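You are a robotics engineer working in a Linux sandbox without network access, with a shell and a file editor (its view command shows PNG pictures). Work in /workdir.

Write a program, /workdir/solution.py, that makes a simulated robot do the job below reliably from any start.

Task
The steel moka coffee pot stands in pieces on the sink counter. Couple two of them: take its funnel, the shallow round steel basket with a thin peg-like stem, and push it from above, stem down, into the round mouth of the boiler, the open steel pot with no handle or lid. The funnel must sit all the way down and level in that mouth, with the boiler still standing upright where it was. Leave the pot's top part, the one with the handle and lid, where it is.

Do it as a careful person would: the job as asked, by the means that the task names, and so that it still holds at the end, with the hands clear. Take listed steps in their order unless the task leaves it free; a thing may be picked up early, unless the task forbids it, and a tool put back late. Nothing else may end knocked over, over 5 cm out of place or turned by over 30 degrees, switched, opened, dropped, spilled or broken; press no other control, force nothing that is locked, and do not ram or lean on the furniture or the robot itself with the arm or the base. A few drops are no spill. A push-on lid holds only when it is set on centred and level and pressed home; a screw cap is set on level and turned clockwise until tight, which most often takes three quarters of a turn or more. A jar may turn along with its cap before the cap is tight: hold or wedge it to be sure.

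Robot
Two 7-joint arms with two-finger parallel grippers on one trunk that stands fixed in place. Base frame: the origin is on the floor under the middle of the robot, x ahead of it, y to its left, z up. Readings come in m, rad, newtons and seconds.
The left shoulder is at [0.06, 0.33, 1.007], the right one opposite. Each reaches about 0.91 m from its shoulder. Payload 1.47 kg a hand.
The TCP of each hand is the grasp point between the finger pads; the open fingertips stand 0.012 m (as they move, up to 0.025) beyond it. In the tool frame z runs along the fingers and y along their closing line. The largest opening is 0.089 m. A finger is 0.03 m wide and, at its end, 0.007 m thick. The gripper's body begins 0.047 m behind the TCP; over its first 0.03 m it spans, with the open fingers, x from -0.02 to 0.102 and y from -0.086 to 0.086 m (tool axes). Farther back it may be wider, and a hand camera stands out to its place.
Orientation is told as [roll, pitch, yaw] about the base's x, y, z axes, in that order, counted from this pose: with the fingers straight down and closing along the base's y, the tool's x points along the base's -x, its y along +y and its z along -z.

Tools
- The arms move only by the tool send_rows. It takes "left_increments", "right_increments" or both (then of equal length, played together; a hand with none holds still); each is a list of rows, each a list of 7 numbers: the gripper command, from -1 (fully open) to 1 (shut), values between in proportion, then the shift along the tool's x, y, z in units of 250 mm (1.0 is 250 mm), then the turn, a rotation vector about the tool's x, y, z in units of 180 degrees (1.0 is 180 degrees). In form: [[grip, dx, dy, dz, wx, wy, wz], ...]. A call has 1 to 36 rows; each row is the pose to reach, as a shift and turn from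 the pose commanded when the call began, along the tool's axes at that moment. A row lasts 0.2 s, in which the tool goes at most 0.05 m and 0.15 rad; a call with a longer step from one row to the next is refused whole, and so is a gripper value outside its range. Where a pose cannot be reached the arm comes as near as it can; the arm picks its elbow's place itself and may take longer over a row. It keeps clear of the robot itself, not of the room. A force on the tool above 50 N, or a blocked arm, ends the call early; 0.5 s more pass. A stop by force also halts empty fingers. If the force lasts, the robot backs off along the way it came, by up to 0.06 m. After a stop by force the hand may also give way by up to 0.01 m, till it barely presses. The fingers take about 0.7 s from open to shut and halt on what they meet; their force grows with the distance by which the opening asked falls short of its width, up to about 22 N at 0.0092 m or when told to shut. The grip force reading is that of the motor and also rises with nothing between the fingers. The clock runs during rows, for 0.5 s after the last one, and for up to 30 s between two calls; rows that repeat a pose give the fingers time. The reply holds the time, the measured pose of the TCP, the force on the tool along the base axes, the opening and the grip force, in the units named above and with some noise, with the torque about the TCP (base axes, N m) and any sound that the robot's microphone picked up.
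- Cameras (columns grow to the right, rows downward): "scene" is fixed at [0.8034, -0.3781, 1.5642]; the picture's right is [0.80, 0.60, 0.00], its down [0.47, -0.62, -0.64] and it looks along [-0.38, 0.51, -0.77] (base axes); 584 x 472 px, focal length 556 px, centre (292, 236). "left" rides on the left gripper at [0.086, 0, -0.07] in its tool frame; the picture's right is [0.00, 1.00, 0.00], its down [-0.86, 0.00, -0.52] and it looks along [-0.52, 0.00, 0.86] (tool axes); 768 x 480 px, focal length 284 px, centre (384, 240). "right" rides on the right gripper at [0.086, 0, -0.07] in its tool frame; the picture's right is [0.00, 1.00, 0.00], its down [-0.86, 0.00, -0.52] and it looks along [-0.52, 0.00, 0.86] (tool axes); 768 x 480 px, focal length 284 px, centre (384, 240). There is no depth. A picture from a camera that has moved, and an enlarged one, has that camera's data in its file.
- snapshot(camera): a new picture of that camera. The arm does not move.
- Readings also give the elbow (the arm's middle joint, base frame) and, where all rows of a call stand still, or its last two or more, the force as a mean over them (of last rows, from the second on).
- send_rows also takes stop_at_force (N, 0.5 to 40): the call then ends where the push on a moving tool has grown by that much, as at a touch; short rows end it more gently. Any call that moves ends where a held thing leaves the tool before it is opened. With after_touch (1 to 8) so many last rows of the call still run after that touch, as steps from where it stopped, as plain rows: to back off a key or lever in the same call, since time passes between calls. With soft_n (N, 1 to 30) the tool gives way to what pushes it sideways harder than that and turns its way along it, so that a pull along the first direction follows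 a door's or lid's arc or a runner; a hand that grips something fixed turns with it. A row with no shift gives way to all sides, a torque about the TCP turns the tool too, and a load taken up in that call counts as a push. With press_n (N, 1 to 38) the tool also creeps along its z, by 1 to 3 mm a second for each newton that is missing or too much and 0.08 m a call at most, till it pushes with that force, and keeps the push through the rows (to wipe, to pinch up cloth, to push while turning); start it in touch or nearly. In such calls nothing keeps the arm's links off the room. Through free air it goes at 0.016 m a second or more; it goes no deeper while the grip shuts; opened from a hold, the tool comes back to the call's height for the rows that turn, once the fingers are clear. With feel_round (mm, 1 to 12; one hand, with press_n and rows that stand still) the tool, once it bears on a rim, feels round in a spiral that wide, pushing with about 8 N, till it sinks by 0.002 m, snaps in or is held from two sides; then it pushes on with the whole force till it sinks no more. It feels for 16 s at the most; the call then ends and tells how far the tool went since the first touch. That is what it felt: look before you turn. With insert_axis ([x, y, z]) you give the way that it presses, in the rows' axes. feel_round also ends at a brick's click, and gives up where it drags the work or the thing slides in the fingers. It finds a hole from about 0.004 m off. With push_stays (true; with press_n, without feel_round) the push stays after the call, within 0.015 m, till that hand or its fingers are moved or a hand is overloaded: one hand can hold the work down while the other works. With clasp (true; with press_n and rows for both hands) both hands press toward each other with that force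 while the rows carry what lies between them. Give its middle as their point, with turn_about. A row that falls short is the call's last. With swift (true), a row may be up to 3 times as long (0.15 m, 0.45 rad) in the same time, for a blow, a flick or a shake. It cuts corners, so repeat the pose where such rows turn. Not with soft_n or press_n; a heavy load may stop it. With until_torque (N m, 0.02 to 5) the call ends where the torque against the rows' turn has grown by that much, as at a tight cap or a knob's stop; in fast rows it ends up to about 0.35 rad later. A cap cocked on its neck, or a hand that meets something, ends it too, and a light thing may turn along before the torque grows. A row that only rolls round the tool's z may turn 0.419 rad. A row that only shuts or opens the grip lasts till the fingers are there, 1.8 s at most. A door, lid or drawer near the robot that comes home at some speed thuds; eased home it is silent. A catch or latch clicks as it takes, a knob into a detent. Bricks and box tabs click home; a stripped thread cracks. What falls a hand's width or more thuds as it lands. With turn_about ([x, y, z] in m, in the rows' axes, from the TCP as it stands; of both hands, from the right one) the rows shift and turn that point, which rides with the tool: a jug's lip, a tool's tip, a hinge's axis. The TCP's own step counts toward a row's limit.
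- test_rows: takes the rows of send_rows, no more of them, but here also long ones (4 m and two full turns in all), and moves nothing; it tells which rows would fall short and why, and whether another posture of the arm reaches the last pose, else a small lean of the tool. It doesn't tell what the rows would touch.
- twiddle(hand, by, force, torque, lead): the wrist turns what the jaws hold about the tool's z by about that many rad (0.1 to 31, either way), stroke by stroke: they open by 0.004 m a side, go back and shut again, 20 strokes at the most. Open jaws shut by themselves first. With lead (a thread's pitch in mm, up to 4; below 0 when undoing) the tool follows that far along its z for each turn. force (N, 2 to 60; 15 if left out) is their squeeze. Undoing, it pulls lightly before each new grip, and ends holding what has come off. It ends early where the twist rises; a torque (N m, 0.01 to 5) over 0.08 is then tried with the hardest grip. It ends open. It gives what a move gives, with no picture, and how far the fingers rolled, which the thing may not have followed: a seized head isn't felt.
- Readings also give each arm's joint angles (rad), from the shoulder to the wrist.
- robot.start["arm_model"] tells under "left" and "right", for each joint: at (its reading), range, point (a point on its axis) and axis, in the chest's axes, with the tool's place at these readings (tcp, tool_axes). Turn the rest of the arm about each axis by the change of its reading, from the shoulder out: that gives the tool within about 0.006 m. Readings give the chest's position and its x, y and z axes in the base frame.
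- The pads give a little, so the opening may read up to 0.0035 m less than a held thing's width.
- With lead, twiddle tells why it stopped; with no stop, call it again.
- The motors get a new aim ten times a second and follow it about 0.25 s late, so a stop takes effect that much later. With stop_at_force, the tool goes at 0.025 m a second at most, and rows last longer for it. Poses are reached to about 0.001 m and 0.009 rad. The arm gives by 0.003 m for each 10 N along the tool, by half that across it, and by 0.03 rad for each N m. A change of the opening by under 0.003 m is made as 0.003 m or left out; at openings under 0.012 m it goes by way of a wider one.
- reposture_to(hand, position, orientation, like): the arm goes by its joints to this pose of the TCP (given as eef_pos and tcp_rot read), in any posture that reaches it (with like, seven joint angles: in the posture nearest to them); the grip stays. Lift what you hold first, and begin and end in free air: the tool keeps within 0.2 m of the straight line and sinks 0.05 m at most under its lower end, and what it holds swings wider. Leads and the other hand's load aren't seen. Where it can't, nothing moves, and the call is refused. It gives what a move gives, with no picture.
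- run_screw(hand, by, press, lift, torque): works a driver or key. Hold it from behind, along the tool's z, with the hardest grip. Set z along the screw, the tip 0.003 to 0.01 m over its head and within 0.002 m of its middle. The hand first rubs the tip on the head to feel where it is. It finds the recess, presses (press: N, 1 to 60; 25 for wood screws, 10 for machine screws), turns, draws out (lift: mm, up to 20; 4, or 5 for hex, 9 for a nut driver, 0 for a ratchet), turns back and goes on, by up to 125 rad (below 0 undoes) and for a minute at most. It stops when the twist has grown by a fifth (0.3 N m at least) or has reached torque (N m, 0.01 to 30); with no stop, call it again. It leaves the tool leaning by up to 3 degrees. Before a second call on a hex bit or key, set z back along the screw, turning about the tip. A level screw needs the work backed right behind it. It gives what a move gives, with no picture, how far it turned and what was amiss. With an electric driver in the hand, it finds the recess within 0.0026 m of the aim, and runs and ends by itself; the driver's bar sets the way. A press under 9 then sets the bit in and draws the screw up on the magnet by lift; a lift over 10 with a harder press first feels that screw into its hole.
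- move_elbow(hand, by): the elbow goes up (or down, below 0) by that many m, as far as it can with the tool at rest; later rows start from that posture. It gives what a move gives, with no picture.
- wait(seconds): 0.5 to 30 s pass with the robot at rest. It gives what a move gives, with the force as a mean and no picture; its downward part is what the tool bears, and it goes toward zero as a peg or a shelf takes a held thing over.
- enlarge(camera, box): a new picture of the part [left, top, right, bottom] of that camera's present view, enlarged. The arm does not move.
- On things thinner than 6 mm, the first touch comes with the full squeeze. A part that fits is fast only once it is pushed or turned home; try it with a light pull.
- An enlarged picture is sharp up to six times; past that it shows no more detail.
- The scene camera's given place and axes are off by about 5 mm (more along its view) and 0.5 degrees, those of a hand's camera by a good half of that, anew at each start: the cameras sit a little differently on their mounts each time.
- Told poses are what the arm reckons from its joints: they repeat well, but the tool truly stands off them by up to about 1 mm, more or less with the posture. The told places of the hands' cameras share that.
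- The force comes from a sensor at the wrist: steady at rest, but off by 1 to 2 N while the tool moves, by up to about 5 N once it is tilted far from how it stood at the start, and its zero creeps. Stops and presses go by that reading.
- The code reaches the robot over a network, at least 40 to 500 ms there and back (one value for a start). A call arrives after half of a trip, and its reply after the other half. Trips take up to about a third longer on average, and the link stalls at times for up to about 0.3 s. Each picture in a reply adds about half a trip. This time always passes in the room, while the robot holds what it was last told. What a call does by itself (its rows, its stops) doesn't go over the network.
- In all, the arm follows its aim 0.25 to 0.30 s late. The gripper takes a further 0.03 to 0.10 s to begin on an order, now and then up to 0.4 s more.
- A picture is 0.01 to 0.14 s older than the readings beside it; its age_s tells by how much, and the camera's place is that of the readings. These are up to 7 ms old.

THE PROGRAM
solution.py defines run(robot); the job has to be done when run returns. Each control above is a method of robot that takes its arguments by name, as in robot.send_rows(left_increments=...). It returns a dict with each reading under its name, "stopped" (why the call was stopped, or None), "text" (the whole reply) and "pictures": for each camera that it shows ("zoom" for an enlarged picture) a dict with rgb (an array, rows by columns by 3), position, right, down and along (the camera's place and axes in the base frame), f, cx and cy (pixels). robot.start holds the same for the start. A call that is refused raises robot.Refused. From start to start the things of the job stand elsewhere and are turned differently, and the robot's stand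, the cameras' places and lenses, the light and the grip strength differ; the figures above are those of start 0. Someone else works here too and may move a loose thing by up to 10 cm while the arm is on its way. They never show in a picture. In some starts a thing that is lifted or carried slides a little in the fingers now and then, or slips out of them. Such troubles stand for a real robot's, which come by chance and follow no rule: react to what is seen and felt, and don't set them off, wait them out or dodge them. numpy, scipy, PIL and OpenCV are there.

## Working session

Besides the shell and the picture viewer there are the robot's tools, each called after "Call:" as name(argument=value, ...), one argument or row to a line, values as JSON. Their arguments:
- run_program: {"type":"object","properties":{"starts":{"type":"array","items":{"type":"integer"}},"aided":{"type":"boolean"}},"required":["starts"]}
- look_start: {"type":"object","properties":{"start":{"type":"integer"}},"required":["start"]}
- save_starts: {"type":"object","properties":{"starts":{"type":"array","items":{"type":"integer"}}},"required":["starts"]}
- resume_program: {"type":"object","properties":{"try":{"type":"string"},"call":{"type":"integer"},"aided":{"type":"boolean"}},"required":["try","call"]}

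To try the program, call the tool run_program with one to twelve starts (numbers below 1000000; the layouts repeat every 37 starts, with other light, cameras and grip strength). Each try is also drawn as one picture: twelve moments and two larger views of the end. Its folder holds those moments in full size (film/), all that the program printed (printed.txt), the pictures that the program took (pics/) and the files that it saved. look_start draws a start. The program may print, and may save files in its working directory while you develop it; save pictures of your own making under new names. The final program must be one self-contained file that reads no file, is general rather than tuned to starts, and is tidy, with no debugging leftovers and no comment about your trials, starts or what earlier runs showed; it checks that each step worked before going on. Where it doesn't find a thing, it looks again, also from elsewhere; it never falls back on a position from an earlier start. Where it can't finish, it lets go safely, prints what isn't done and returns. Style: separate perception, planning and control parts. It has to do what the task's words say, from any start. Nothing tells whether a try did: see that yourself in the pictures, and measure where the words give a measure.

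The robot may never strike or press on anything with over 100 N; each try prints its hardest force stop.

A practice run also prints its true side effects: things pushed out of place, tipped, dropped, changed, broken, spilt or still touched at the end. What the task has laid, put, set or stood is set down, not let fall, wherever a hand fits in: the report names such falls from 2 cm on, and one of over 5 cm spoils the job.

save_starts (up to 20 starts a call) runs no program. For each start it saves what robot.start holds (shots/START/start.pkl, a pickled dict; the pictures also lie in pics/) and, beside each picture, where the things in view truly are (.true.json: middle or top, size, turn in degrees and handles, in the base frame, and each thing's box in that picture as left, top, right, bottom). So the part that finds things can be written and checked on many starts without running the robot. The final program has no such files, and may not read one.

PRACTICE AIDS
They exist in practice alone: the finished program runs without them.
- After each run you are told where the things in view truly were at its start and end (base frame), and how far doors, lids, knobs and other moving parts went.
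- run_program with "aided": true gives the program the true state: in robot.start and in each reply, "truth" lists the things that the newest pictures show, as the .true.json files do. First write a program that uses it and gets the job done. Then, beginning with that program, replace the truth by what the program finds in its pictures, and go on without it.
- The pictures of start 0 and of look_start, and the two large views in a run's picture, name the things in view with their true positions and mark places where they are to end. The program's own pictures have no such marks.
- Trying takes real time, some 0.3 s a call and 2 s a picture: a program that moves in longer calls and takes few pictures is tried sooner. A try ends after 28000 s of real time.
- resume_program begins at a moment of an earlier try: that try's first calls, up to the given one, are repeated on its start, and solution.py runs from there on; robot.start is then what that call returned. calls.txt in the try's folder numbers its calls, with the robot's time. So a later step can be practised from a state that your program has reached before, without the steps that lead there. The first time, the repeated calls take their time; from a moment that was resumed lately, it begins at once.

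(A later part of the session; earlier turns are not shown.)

View /workdir/out/m_scene_0.jpg

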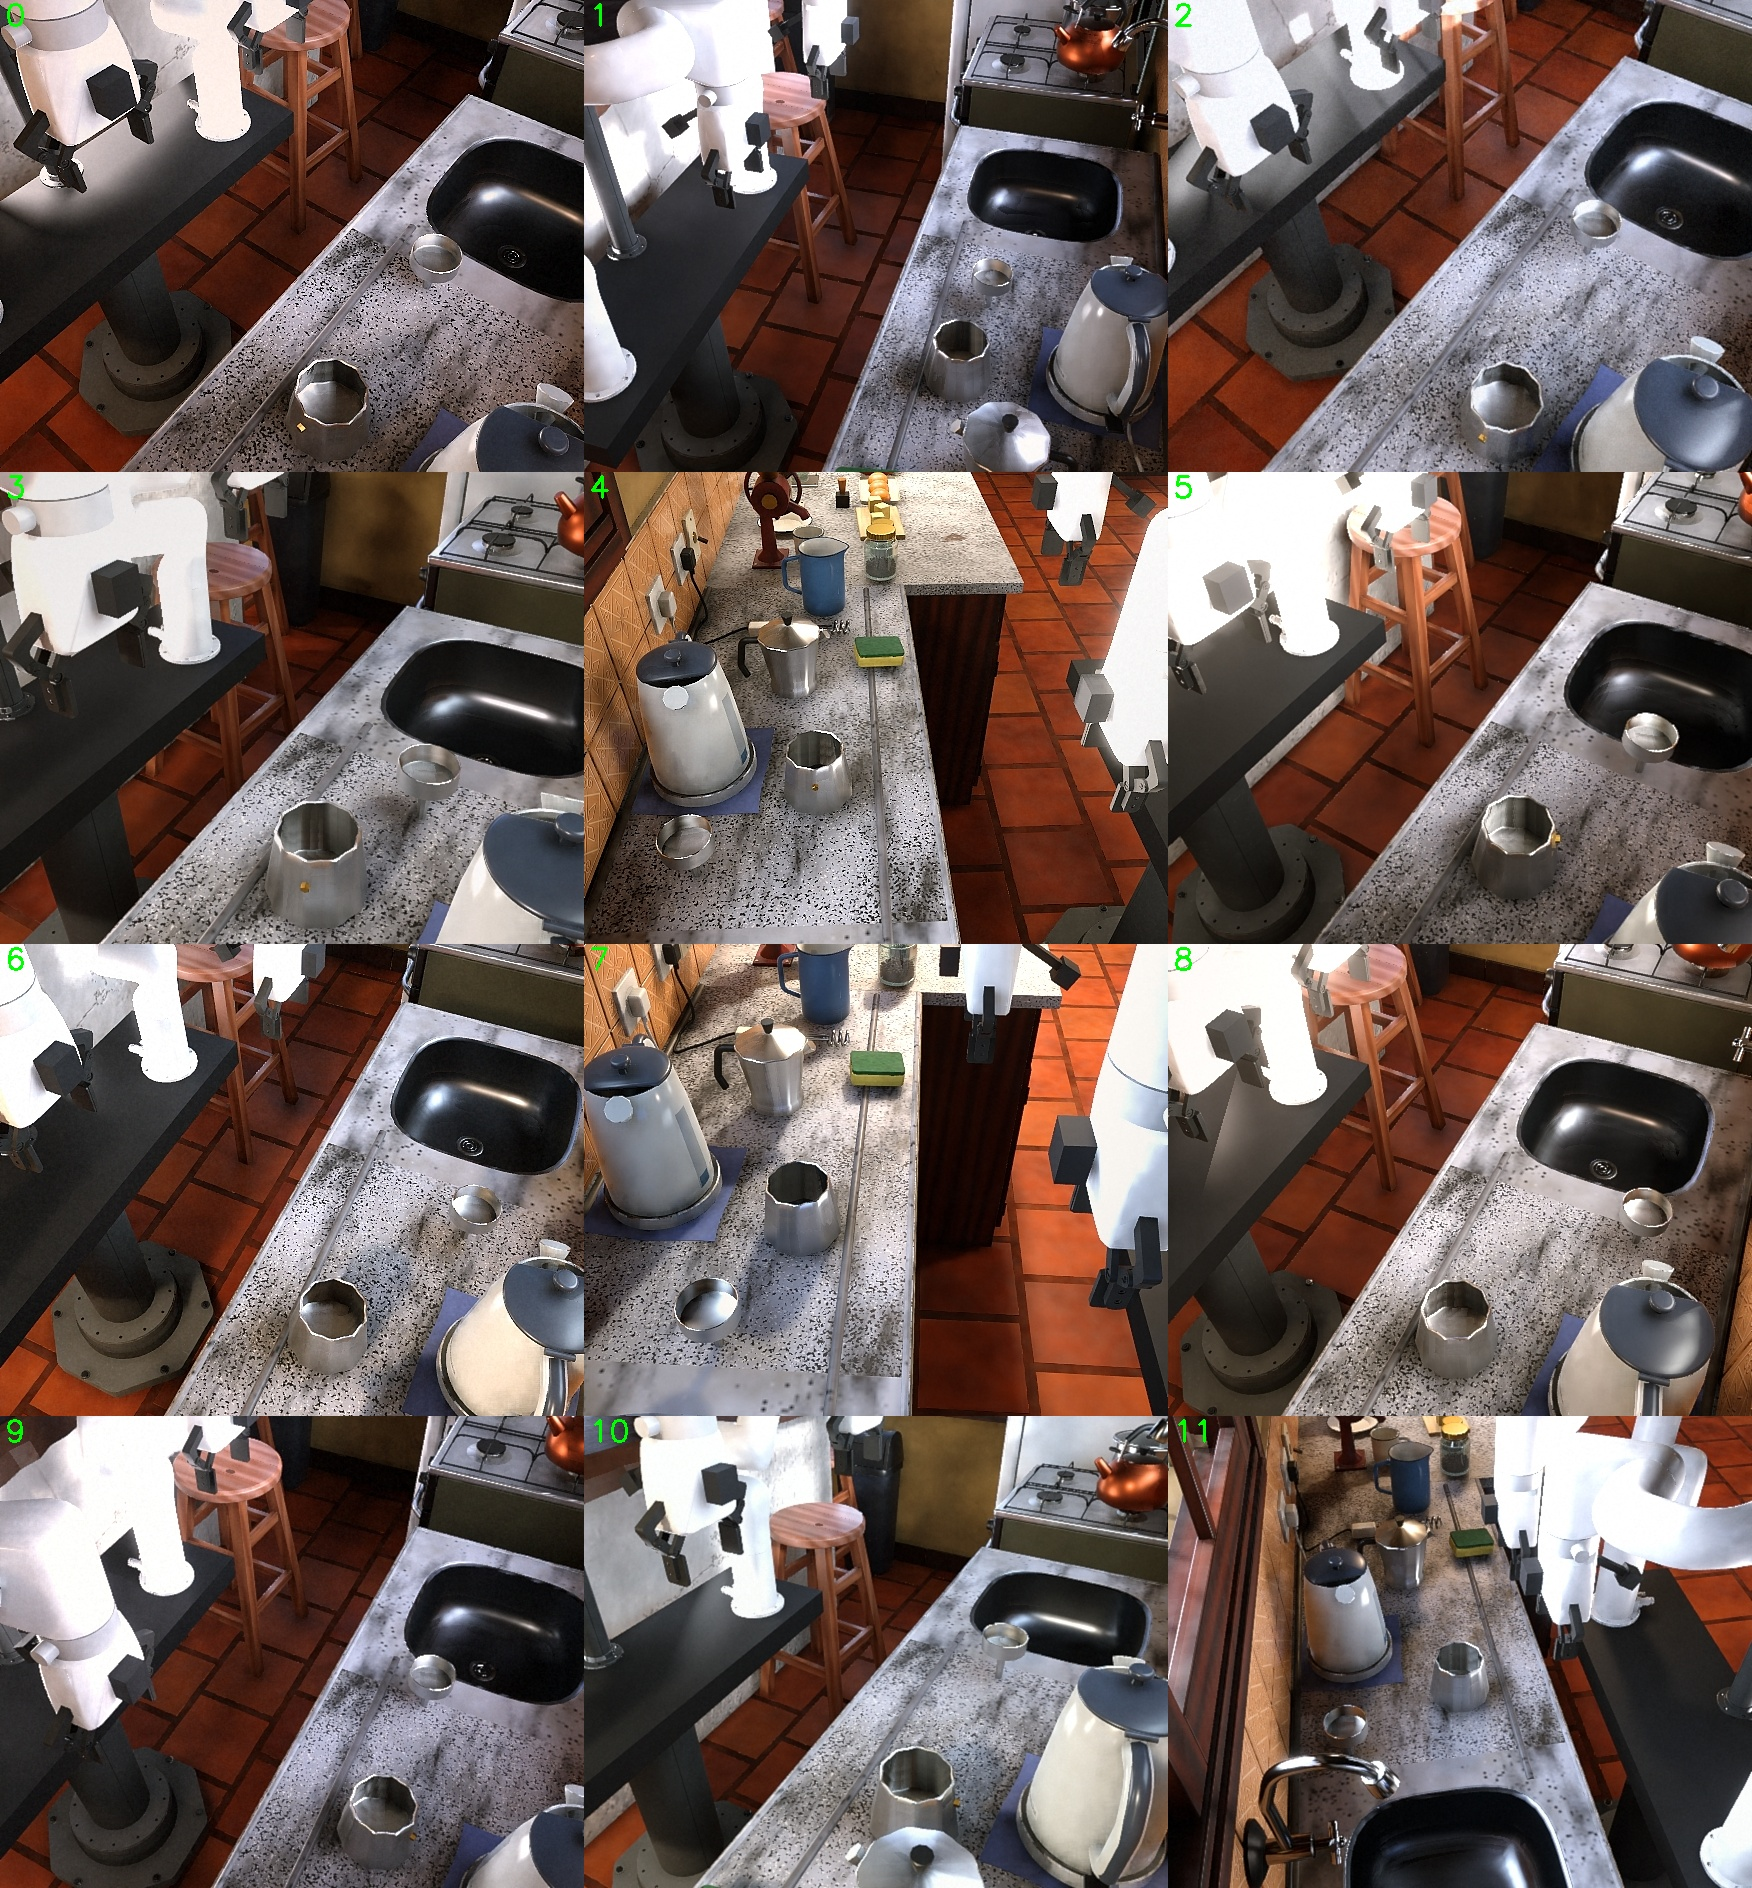

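View /workdir/out/m_scene_12.jpg

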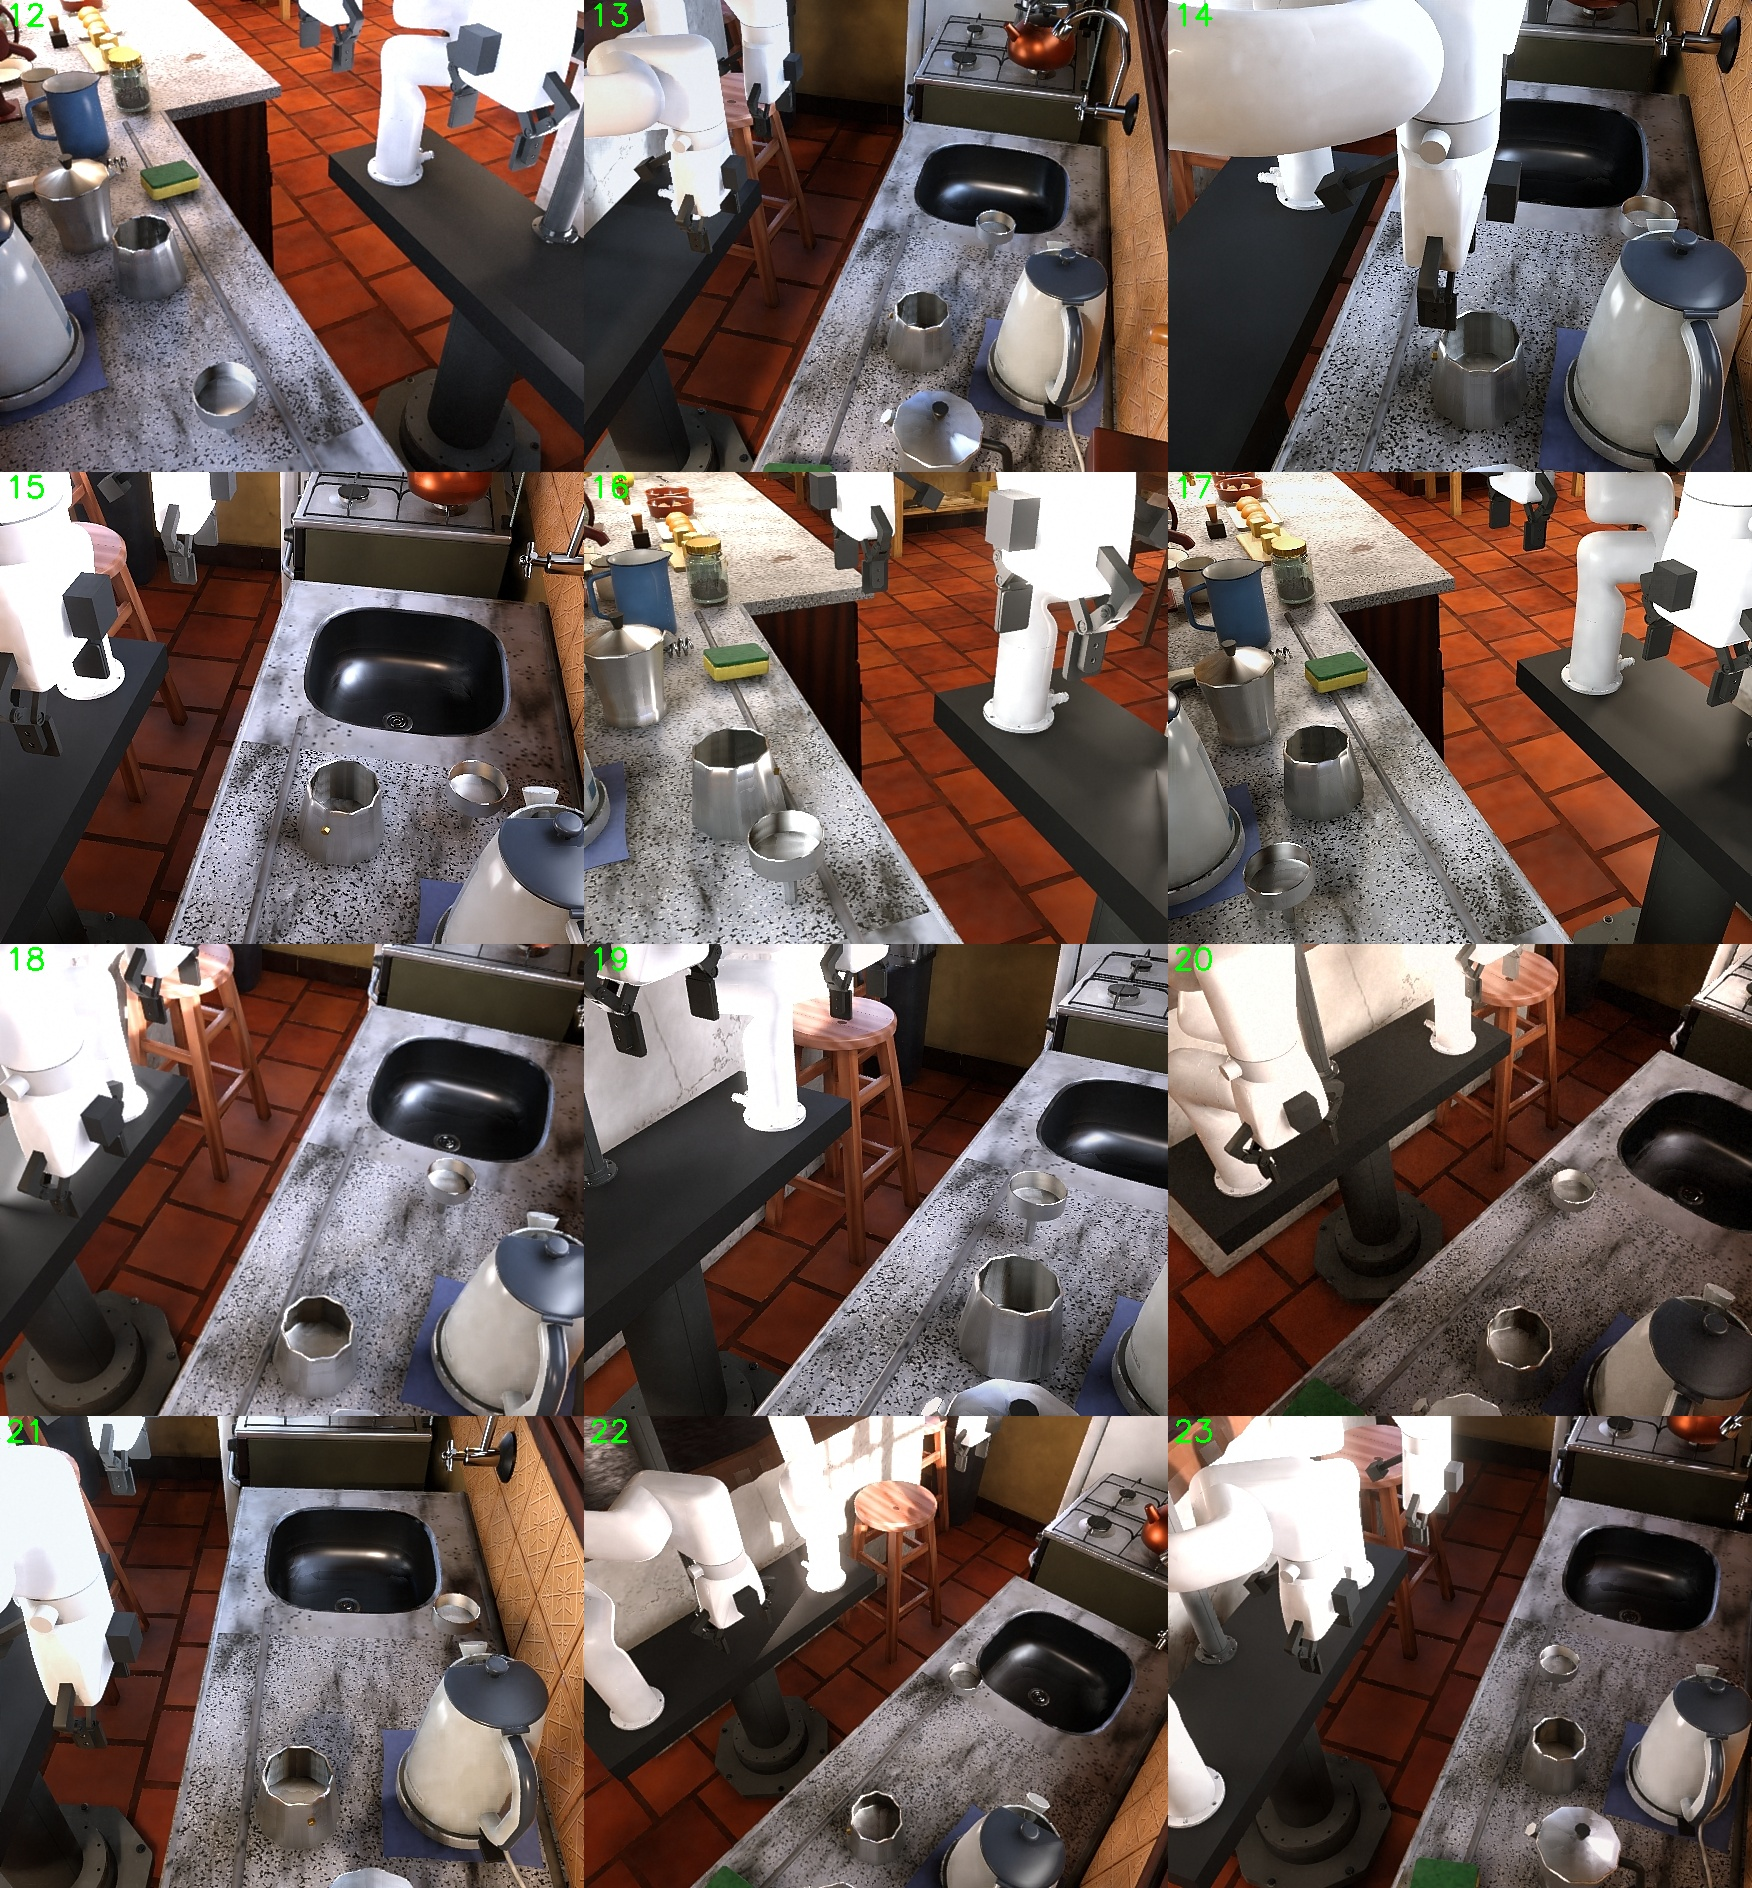

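View /workdir/out/m_scene_24.jpg

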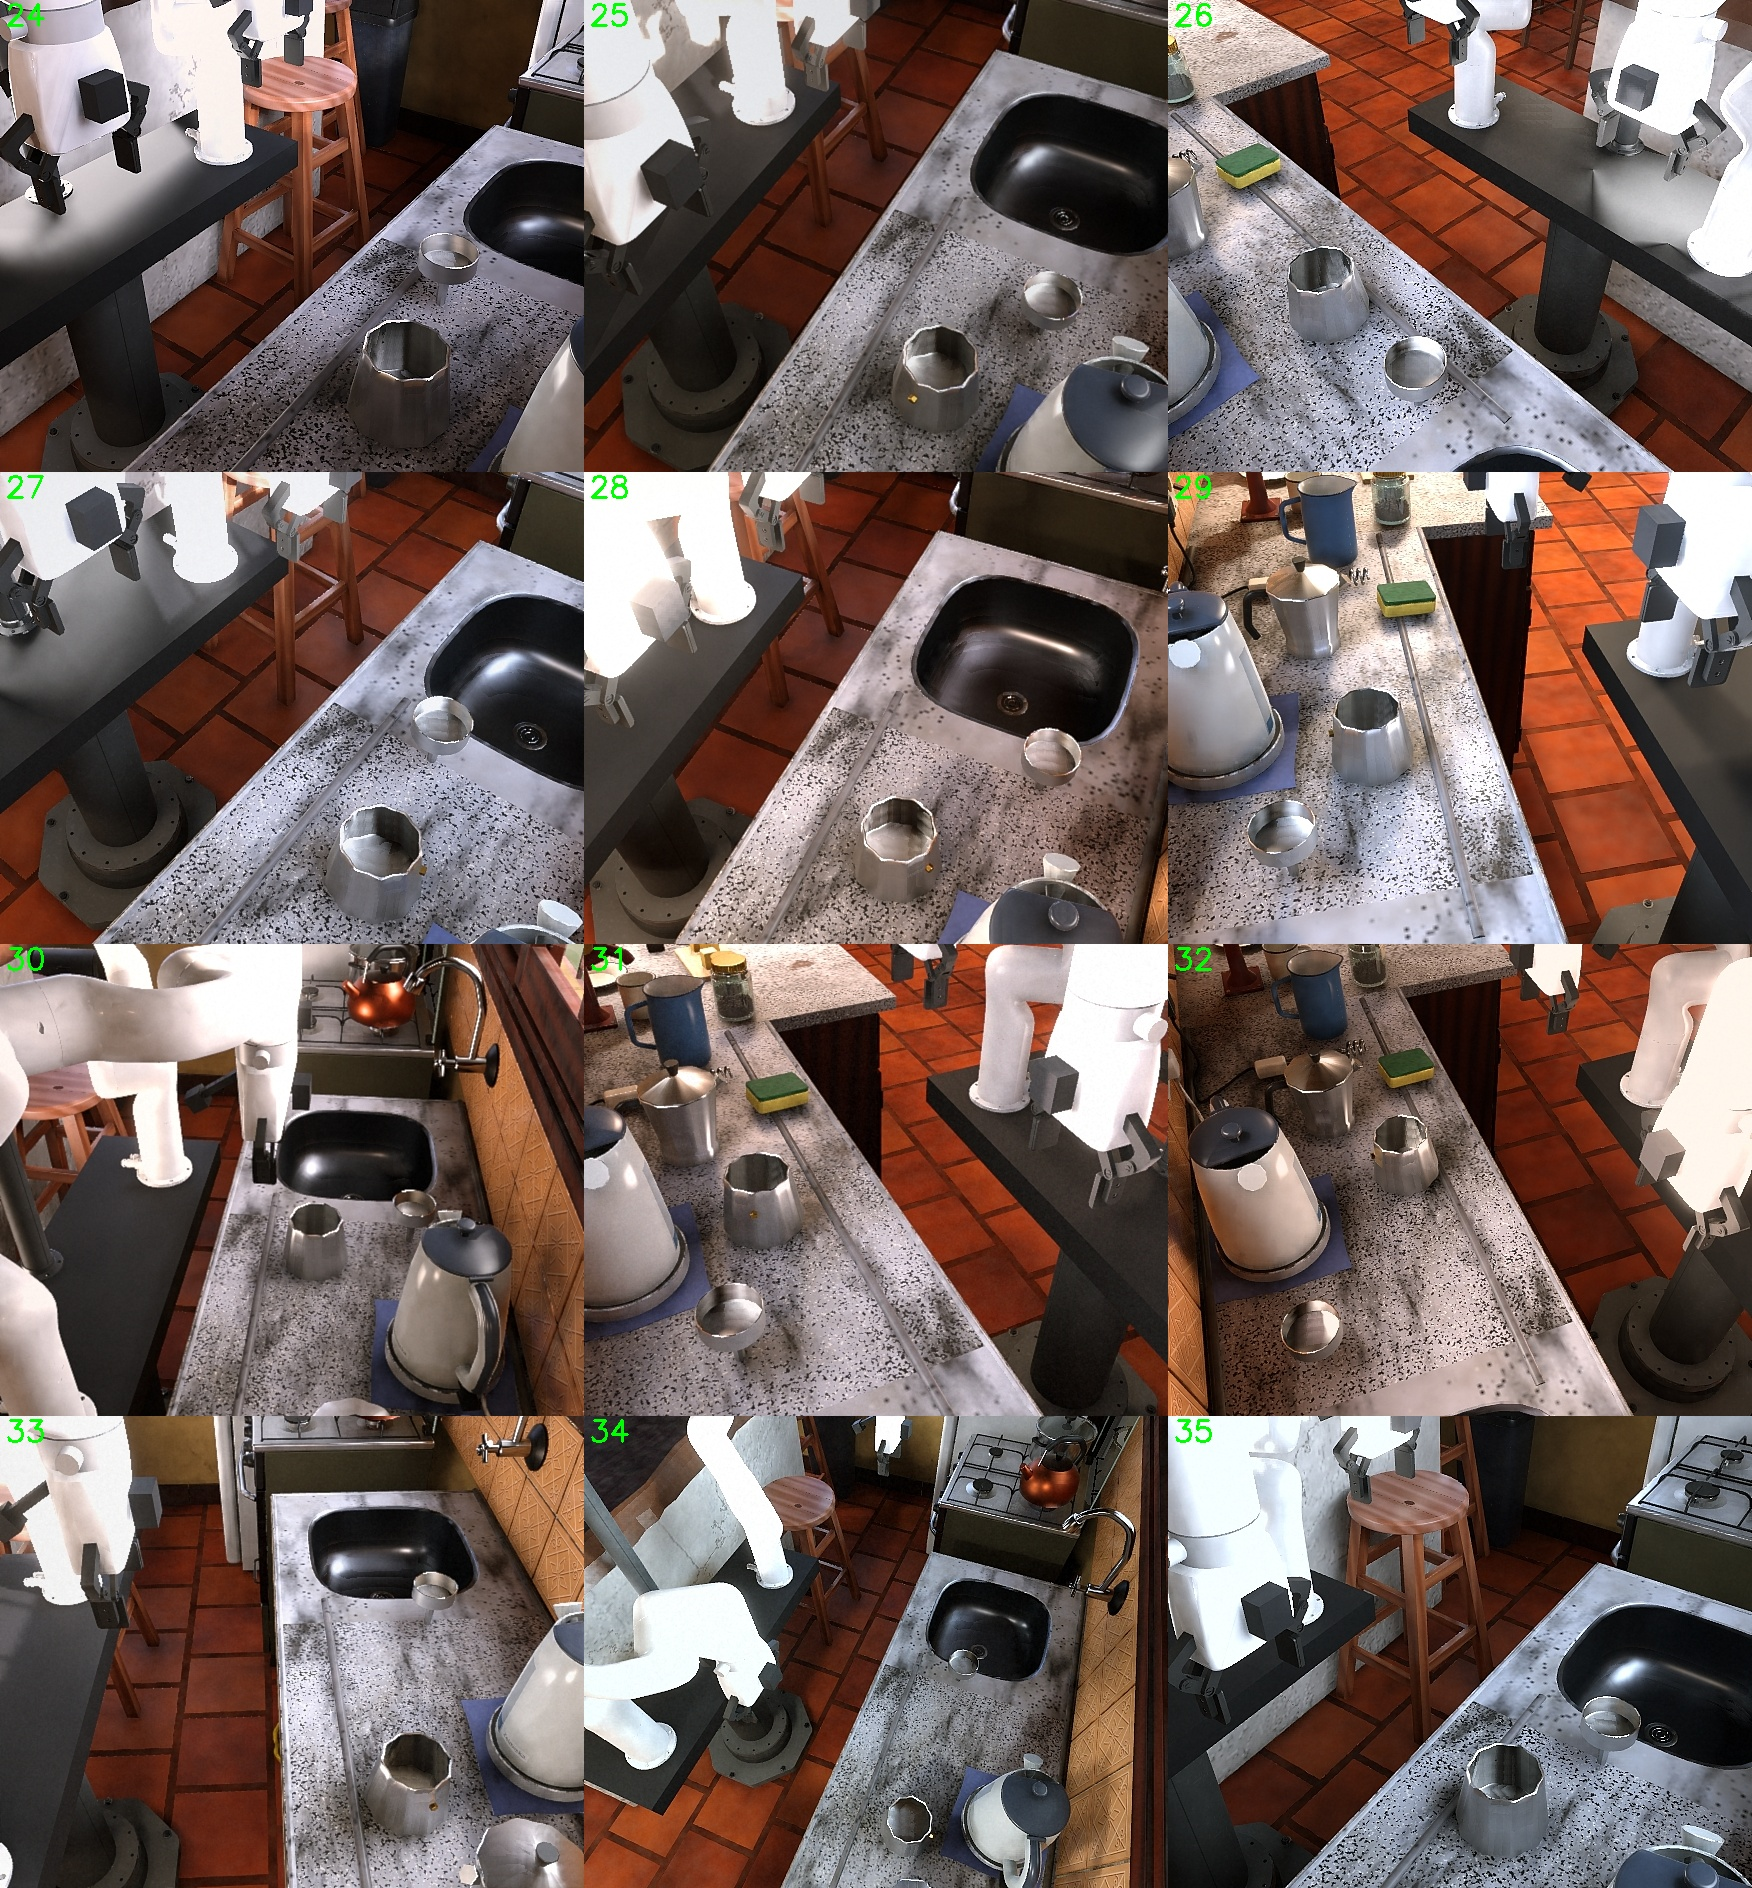

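```bash
cd /workdir; cat > dev/lib0.py <<'E'
import numpy as np, cv2, pickle
from scipy.spatial.transform import Rotation as Rot
R0=np.diag([-1.,1,-1])
SH={'left':np.array([.06,.33,1.007]),'right':np.array([.06,-.33,1.007])}
def tool(heading,lean):
    # fingers lean towards heading, camera on top
    return Rot.from_euler('z',heading).as_matrix()@Rot.from_euler('y',-lean).as_matrix()@np.diag([1.,-1,-1])
class H:
    def __init__(s,robot):
        s.r=robot; s.last=robot.start; s.grip={'left':-1,'right':-1}; s.log=[]
    def up(s,rep):
        s.last={**s.last,**rep}; return rep
    def pose(s,h):
        return np.array(s.last[h+'_eef_pos']), Rot.from_euler('xyz',s.last[h+'_tcp_rot']).as_matrix()@R0
    def move(s,h,p=None,R=None,grip=None,step=.04,turn=.13,hold=0,**kw):
        p0,Ra=s.pose(h)
        p=p0 if p is None else np.array(p,float); R=Ra if R is None else R
        if grip is not None: s.grip[h]=grip
        d=Ra.T@(p-p0); w=Rot.from_matrix(Ra.T@R).as_rotvec()
        n=max(1,int(np.ceil(max(np.linalg.norm(d)/step,np.linalg.norm(w)/turn))))
        rows=[[s.grip[h],*(d*k/n/.25),*(w*k/n/np.pi)] for k in list(range(1,n+1))+[n]*hold]
        rows=[[float(x) for x in r] for r in rows]
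        rep=s.up(s.r.send_rows(**{h+'_increments':rows},**kw))
        q,Rq=s.pose(h)
        print('move',h,np.round(p,4),'err',np.round(q-p,4),round(Rot.from_matrix(R.T@Rq).magnitude(),3),'F',rep[h+'_force'],'w',rep[h+'_gripper_width'],rep[h+'_gripper_force'],rep['stopped'],list(rep.get('pictures',{})))
        return rep
    def save(s,name,rep):
        s.log.append((name,{k:v for k,v in rep.items()},dict(s.last,pictures=None)))
        for c,p in rep.get('pictures',{}).items(): cv2.imwrite(f'{name}_{c}.png',p['rgb'][:,:,::-1])
    def dump(s): pickle.dump(s.log,open('log.pkl','wb'))
def proj(c,P):
    d=np.asarray(P)-c['position']; z=d@c['along']
    return np.stack([c['cx']+c['f']*(d@c['right'])/z,c['cy']+c['f']*(d@c['down'])/z],-1)
def zoom(h,cam,c,P,r):
    u=proj(c,P); k=r*c['f']/((P-c['position'])@c['along'])
    return h.r.enlarge(camera=cam,box=[int(u[0]-k),int(u[1]-k),int(u[0]+k),int(u[1]+k)])
def truth(rep,name):
    t=rep['truth']
    for x in (t if isinstance(t,list) else t['things']):
        if x['name']==name and 'centre' in x: return x
E
cat > dev/e1.py <<'E'
def run(robot):
    h=H(robot); print(robot.start['truth'])
    F=np.array(truth(robot.start,'moka funnel')['centre']); B=np.array(truth(robot.start,'moka pot')['centre'])
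    sc=robot.start['pictures']['scene']
    r=zoom(h,'scene',sc,F,.07); h.save('zf',r); print(r['text']); print({k:v for k,v in r['pictures']['zoom'].items() if k!='rgb'}, r['pictures']['zoom']['rgb'].shape, list(r))
    h.save('zb',zoom(h,'scene',sc,B,.08))
    r=robot.test_rows(left_increments=[[-1,-3,0,0,0,0,0]]); print(r)
    a='left'
    r=h.move('right',[.3,-.5,1.15]); print(r['text'])
    hd=np.arctan2(*(F-SH[a])[1::-1]); lean=np.radians(35)
    p,R=h.pose(a)
    h.move(a,p+[.05,0.05,0],Rot.from_euler('z',-np.pi/2).as_matrix()@R); print(h.last[a+'_joint angles'])
    h.move(a,[.5,.2,1.12],tool(hd,0)); print(h.last[a+'_joint angles'])
    r=h.move(a,[F[0],F[1],1.04],tool(hd,lean)); print(r['text'])
    r=robot.snapshot(camera=a); h.save('look1',r)
    h.save('look1z',zoom(h,a,r['pictures'][a],np.array([F[0],F[1],.936]),.05))
    hd=np.arctan2(*(B-SH[a])[1::-1])
    h.move(a,[B[0],B[1],1.04],tool(hd,lean)); print(h.last[a+'_joint angles'])
    r=robot.snapshot(camera=a); h.save('look2',r)
    h.save('look2z',zoom(h,a,r['pictures'][a],np.array([B[0],B[1],.94]),.06))
    h.save('sc',robot.snapshot(camera='scene'))
    h.dump()
E
cat dev/lib0.py dev/e1.py > solution.py
```

```text
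(no output)
```

Call:
run_program(
  starts=[0],
  aided=true,
)

```text
start 0: the program ran to its end; ended at 12 s after 13 calls; force stops 0; side effects: none; picture: runs/003_start0/film.png
truly, at the start (base frame, m): moka funnel middle [0.673, 0.134, 0.893], turned -71.0 degrees; moka pot top [0.673, -0.131, 0.854], turned -10.0 degrees; moka pot middle [0.673, -0.131, 0.895], turned -10.0 degrees
truly, at the end (base frame, m): moka funnel middle [0.673, 0.134, 0.893], turned -71.0 degrees; moka pot top [0.673, -0.131, 0.854], turned -10.0 degrees; sponge middle [0.581, -0.429, 0.87]; coffee bean jar lid middle [0.56, -0.81, 0.964], turned -90.0 degrees
.109, 0.109, 0.09], 'yaw': -10.0, 'tilt': 0, 'foot_top_z': [0.85, 0.94]}], 'pictures': {}}
move right [ 0.3  -0.5   1.15] err [-0.0001 -0.0003 -0.0003] 0.004 F [0.1, 0.8, -0.2] w 0.0888 0.0 None []
clock: 3.6
left_eef_pos: [0.3537, 0.1685, 1.1265]
left_tcp_rot: [0.0, 0.002, 0.0]
left_force: [0.0, 0.1, 0.1]
left_moment: [-0.01, 0.01, 0.0]
left_gripper_width: 0.0888
left_gripper_force: 0.0
left_joint angles: [1.307, -0.572, -0.548, 2.007, -0.286, 1.635, -2.327]
left_elbow: [0.0549, 0.4542, 1.278]
right_eef_pos: [0.2999, -0.5003, 1.1497]
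right_tcp_rot: [0.004, -0.002, -0.003]
right_force: [0.1, 0.8, -0.2]
right_moment: [-0.11, 0.02, 0.0]
right_gripper_width: 0.0888
right_gripper_force: 0.0
right_joint angles: [1.002, -1.108, -0.658, 1.948, -0.679, 2.086, -2.847]
right_elbow: [-0.044, -0.5529, 1.175]
right joints allow a turn about the tool's z of: [6.283, -0.873]
chest position: [-0.0002, 0.0002, 1.0071]
chest axes: [[1.0, 0.0, 0.0001], [0.0, 1.0, -0.0001], [-0.0001, 0.0001, 1.0]]
move left [0.4037 0.2185 1.1265] err [ 0.0003 -0.0016 -0.0007] 0.023 F [-0.1, -0.6, 0.4] w 0.0888 0.0 None []
[2.786, -1.592, -0.398, 1.756, -1.199, 2.714, -3.063]
move left [0.5  0.2  1.12] err [-0.0966  0.0179  0.0068] 1.905 F [-0.1, -0.2, 0.0] w 0.0888 0.1 None []
[2.784, -1.587, -0.4, 1.754, -1.196, 2.716, -3.061]
move left [0.673 0.134 1.04 ] err [-0.2696  0.0839  0.0868] 1.969 F [-0.1, 0.0, 0.0] w 0.0888 0.0 None []
clock: 8.9
left_eef_pos: [0.4034, 0.2179, 1.1268]
left_tcp_rot: [0.0, 0.004, -1.546]
left_force: [-0.1, 0.0, 0.0]
left_moment: [0.0, -0.02, 0.0]
left_gripper_width: 0.0888
left_gripper_force: 0.0
left_joint angles: [2.784, -1.587, -0.4, 1.754, -1.196, 2.716, -3.061]
left_elbow: [0.342, 0.414, 1.0508]
left hand out of reach, approached as far as the arm can: row 1 (row 1: the arm would meet the robot's body; short by 0.018 m and 0.122 rad)
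right_eef_pos: [0.3001, -0.5001, 1.1497]
right_tcp_rot: [0.0, -0.002, -0.004]
right_force: [-0.1, 0.0, -0.4]
right_moment: [-0.01, -0.02, 0.0]
right_gripper_width: 0.0888
right_gripper_force: 0.0
right_joint angles: [1.002, -1.107, -0.656, 1.95, -0.679, 2.086, -2.847]
right_elbow: [-0.0442, -0.5519, 1.1749]
left joints allow a turn about the tool's z of: [0.0, -6.283]
chest position: [-0.0001, 0.0001, 1.0071]
chest axes: [[1.0, 0.0, 0.0], [0.0, 1.0, 0.0], [0.0, 0.0, 1.0]]
move left [ 0.673 -0.131  1.04 ] err [-0.2696  0.349   0.0868] 2.284 F [0.0, -0.2, 0.1] w 0.0888 0.1 None []
[2.784, -1.587, -0.4, 1.754, -1.196, 2.716, -3.061]
```

```bash
cd /workdir; ls runs/003_start0 runs/003_start0/*/ | head -40; head -c 2500 runs/003_start0/printed.txt | tail -c 1500; grep -n "zoom\|stopped" runs/003_start0/printed.txt | cut -c1-900; sed -i "s/Rot.from_euler('z',-np.pi\/2)/Rot.from_euler('z',np.pi\/2)/" dev/e1.py; cat dev/lib0.py dev/e1.py > solution.py
```

```text
runs/003_start0:
calls.txt
film
film.png
log.pkl
look1_left.png
look1z_zoom.png
look2_left.png
look2z_zoom.png
pics
printed.txt
sc_scene.png
solution.py
zb_zoom.png
zf_zoom.png

runs/003_start0/film/:
00_0s.png
01_0s.png
02_7s.png
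03_7s.png
04_7s.png
05_7s.png
06_12s.png
07_12s.png
08_12s.png
09_12s.png
10_12s.png
11_12s.png

runs/003_start0/pics/:
000_left.json
000_left.png
000_right.json
000_right.png
000_scene.json
000_scene.png
001_zoom.json
001_zoom.png
002_zoom.json
hort by 0.454 m and 0.0 rad; no clear posture reaches the last pose from here)', 'truth': [{'name': 'moka funnel', 'centre': [0.673, 0.134, 0.893], 'size': [0.072, 0.072, 0.086], 'yaw': -71.0, 'tilt': 0, 'foot_top_z': [0.85, 0.936]}, {'name': 'moka pot', 'top': [0.673, -0.131, 0.854], 'size': [0.078, 0.078], 'yaw': -10.0}, {'name': 'moka pot', 'centre': [0.673, -0.131, 0.895], 'size': [0.109, 0.109, 0.09], 'yaw': -10.0, 'tilt': 0, 'foot_top_z': [0.85, 0.94]}], 'pictures': {}}
move right [ 0.3  -0.5   1.15] err [-0.0001 -0.0003 -0.0003] 0.004 F [0.1, 0.8, -0.2] w 0.0888 0.0 None []
clock: 3.6
left_eef_pos: [0.3537, 0.1685, 1.1265]
left_tcp_rot: [0.0, 0.002, 0.0]
left_force: [0.0, 0.1, 0.1]
left_moment: [-0.01, 0.01, 0.0]
left_gripper_width: 0.0888
left_gripper_force: 0.0
left_joint angles: [1.307, -0.572, -0.548, 2.007, -0.286, 1.635, -2.327]
left_elbow: [0.0549, 0.4542, 1.278]
right_eef_pos: [0.2999, -0.5003, 1.1497]
right_tcp_rot: [0.004, -0.002, -0.003]
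right_force: [0.1, 0.8, -0.2]
right_moment: [-0.11, 0.02, 0.0]
right_gripper_width: 0.0888
right_gripper_force: 0.0
right_joint angles: [1.002, -1.108, -0.658, 1.948, -0.679, 2.086, -2.847]
right_elbow: [-0.044, -0.5529, 1.175]
right joints allow a turn about the tool's z of: [6.283, -0.873]
chest position: [-0.0002, 0.0002, 1.0071]
chest axes: [[1.0, 0.0, 0.0001], [0.0, 1.0, -0.0001], [-0.0001, 0.0001, 1.0]]
move left [0.4037 0.2185 1.1265] err [ 0.0003 -0.0016 -0.0007] 0.023 F [-0.1, -0.6, 0.4] w 0.0888 0.0 None []
[2.786,3:{'position': array([ 0.8034, -0.3781,  1.5642]), 'right': array([0.7968, 0.6043, 0.    ]), 'down': array([ 0.4668, -0.6154, -0.6351]), 'along': array([-0.3838,  0.506 , -0.7724]), 'f': 2792.3, 'cx': -400.9, 'cy': 70.3, 'age_s': 0.037} (472, 584, 3) ['stopped', 'text', '5.02 times; it has an f, cx and cy of its own', 'truth', 'pictures']
4:{'stopped': None, 'text': 'left hand would fall short: row 1 (row 1: the arm is stretched; short by 0.454 m and 0.0 rad; no clear posture reaches the last pose from here)', 'left hand would fall short': 'row 1 (row 1: the arm is stretched; short by 0.454 m and 0.0 rad; no clear posture reaches the last pose from here)', 'truth': [{'name': 'moka funnel', 'centre': [0.673, 0.134, 0.893], 'size': [0.072, 0.072, 0.086], 'yaw': -71.0, 'tilt': 0, 'foot_top_z': [0.85, 0.936]}, {'name': 'moka pot', 'top': [0.673, -0.131, 0.854], 'size': [0.078, 0.078], 'yaw': -10.0}, {'name': 'moka pot', 'centre': [0.673, -0.131, 0.895], 'size': [0.109, 0.109, 0.09], 'yaw': -10.0, 'tilt': 0, 'foot_top_z': [0.85, 0.94]}], 'pictures': {}}
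```

Call:
run_program(
  starts=[0],
  aided=true,
)

```text
start 0: the program ran to its end; ended at 17 s after 13 calls; force stops 0; side effects: none; picture: runs/004_start0/film.png
truly, at the start (base frame, m): moka funnel middle [0.673, 0.134, 0.893], turned -71.0 degrees; moka pot top [0.673, -0.131, 0.854], turned -10.0 degrees; moka pot middle [0.673, -0.131, 0.895], turned -10.0 degrees
truly, at the end (base frame, m): moka funnel middle [0.673, 0.134, 0.893], turned -71.0 degrees; moka pot top [0.673, -0.131, 0.854], turned -10.0 degrees; moka pot middle [0.673, -0.131, 0.895], turned -10.0 degrees; kettle lid middle [0.884, -0.128, 1.065], turned to -0.0 degrees (shut 0.0, open 82.0); electric kettle middle [0.889, -0.155, 0.966], turned -80.0 degrees; moka lid middle [0.75, -0.35, 0.976], turned to -0.0 degrees (shut 0.0, open 100.0); kettle base middle [0.882, -0.124, 0.862], turned -80.0 degrees; moka top middle [0.775, -0.35, 0.909], turned 0.0 degrees; blue cloth middle [0.88, -0.125, 0.851], its own corners [[0.777, -0.225, 0.851], [0.974, -0.23, 0.851], [0.98, -0.032, 0.853], [0.783, -0.026, 0.851]], 100% lying open; kettle switch middle [0.902, -0.227, 0.889], turned to 0.0 degrees (shut 0.0, open 14.0); sponge middle [0.581, -0.429, 0.87]; kettle base cord middle [0.959, -0.338, 0.876]; immersion heater middle [0.748, -0.53, 0.867], turned 180.0 degrees; coffee bean jar lid middle [0.56, -0.81, 0.964], turned -90.0 degrees
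truly, parts that move: kettle lid turns from 0 (shut) to 82 (open) degrees: -0 at the start, -0 to -0 on the way, -0 at the end; moka lid turns from 0 (shut) to 100 (open) degrees: -0 at the start, -0 to -0 on the way, -0 at the end; kettle switch turns from 0 (shut) to 14 (open) degrees: 0 at the start, 0 to 0 on the way, 0 at the end
.936]}, {'name': 'moka pot', 'top': [0.673, -0.131, 0.854], 'size': [0.078, 0.078], 'yaw': -10.0}, {'name': 'moka pot', 'centre': [0.673, -0.131, 0.895], 'size': [0.109, 0.109, 0.09], 'yaw': -10.0, 'tilt': 0, 'foot_top_z': [0.85, 0.94]}], 'pictures': {}}
move right [ 0.3  -0.5   1.15] err [0.001  0.0003 0.0005] 0.003 F [-0.4, 0.5, -0.1] w 0.0888 0.1 None []
clock: 4.4
left_eef_pos: [0.3538, 0.1683, 1.1265]
left_tcp_rot: [0.0, 0.002, 0.0]
left_force: [0.0, 0.0, 0.0]
left_moment: [-0.02, 0.0, 0.01]
left_gripper_width: 0.0888
left_gripper_force: 0.0
left_joint angles: [1.307, -0.572, -0.548, 2.007, -0.286, 1.635, -2.328]
left_elbow: [0.0549, 0.4542, 1.278]
right_eef_pos: [0.301, -0.4997, 1.1505]
right_tcp_rot: [-0.002, 0.0, -0.004]
right_force: [-0.4, 0.5, -0.1]
right_moment: [-0.07, -0.05, 0.0]
right_gripper_width: 0.0888
right_gripper_force: 0.1
right_joint angles: [1.005, -1.103, -0.658, 1.944, -0.679, 2.086, -2.847]
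right_elbow: [-0.0431, -0.5519, 1.176]
right joints allow a turn about the tool's z of: [6.283, -0.873]
chest position: [-0.0001, 0.0001, 1.0071]
chest axes: [[1.0, 0.0, 0.0], [0.0, 1.0, 0.0], [0.0, 0.0, 1.0]]
move left [0.4038 0.2183 1.1265] err [0.0002 0.0006 0.    ] 0.003 F [-0.1, 0.2, -0.2] w 0.0888 0.0 None []
[0.92, -0.426, -0.456, 1.946, -0.18, 1.583, -1.072]
move left [0.5  0.2  1.12] err [ 0.0002 -0.0007  0.0007] 0.003 F [0.2, 0.0, 0.0] w 0.0888 0.0 None []
[0.733, -0.056, -0.426, 1.656, -0.024, 1.534, 0.0]
move left [0.673 0.134 1.04 ] err [-0.0003 -0.0005  0.0011] 0.002 F [0.0, 0.1, 1.6] w 0.0888 0.0 None []
clock: 12.5
left_eef_pos: [0.6727, 0.1335, 1.0411]
left_tcp_rot: [-0.002, 0.609, 2.831]
left_force: [0.0, 0.1, 1.6]
left_moment: [0.03, 0.13, -0.02]
left_gripper_width: 0.0888
left_gripper_force: 0.0
left_joint angles: [0.679, 0.178, -0.387, 1.878, 0.129, 0.492, -0.087]
left_elbow: [0.15, 0.283, 1.287]
right_eef_pos: [0.3009, -0.4998, 1.1505]
right_tcp_rot: [0.0, -0.002, -0.004]
right_force: [0.2, -0.2, -0.2]
right_moment: [0.04, 0.04, 0.0]
right_gripper_width: 0.0888
right_gripper_force: 0.0
right_joint angles: [1.005, -1.103, -0.658, 1.946, -0.679, 2.086, -2.847]
right_elbow: [-0.0431, -0.5519, 1.176]
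left joints allow a turn about the tool's z of: [2.967, -3.665]
chest position: [-0.0001, 0.0001, 1.0071]
chest axes: [[1.0, 0.0, 0.0], [0.0, 1.0, 0.0], [0.0, 0.0, 1.0]]
move left [ 0.673 -0.131  1.04 ] err [-0.0005  0.0001  0.001 ] 0.006 F [-0.5, -0.2, 1.0] w 0.0888 0.1 None []
[0.798, 0.623, -0.225, 1.23, 0.201, 0.689, -0.106]
```

```bash
cd /workdir; cat > dev/mont.py <<'E'
import sys,cv2,numpy as np
def mont(files,out,cols=3,w=640,h=420):
    ims=[]
    for f in files:
        im=cv2.imread(f) if isinstance(f,str) else f
        s=min(w/im.shape[1],h/im.shape[0]); im=cv2.resize(im,None,fx=s,fy=s,interpolation=cv2.INTER_AREA)
        c=np.zeros((h,w,3),np.uint8); c[:im.shape[0],:im.shape[1]]=im[:h,:w]
        if isinstance(f,str): cv2.putText(c,f[-28:],(3,14),0,.45,(0,255,0),1)
        ims.append(c)
    while len(ims)%cols: ims.append(ims[0]*0)
    cv2.imwrite(out,np.vstack([np.hstack(ims[j:j+cols]) for j in range(0,len(ims),cols)]))
if __name__=='__main__':
    mont(sys.argv[3:],sys.argv[1],int(sys.argv[2]))
E
cd runs/004_start0; python3 ../../dev/mont.py ../../out/a.jpg 3 zf_zoom.png zb_zoom.png sc_scene.png look1_left.png look1z_zoom.png look2z_zoom.png look2_left.png film/11*.png film/08*.png
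```

```text
(no output)
```

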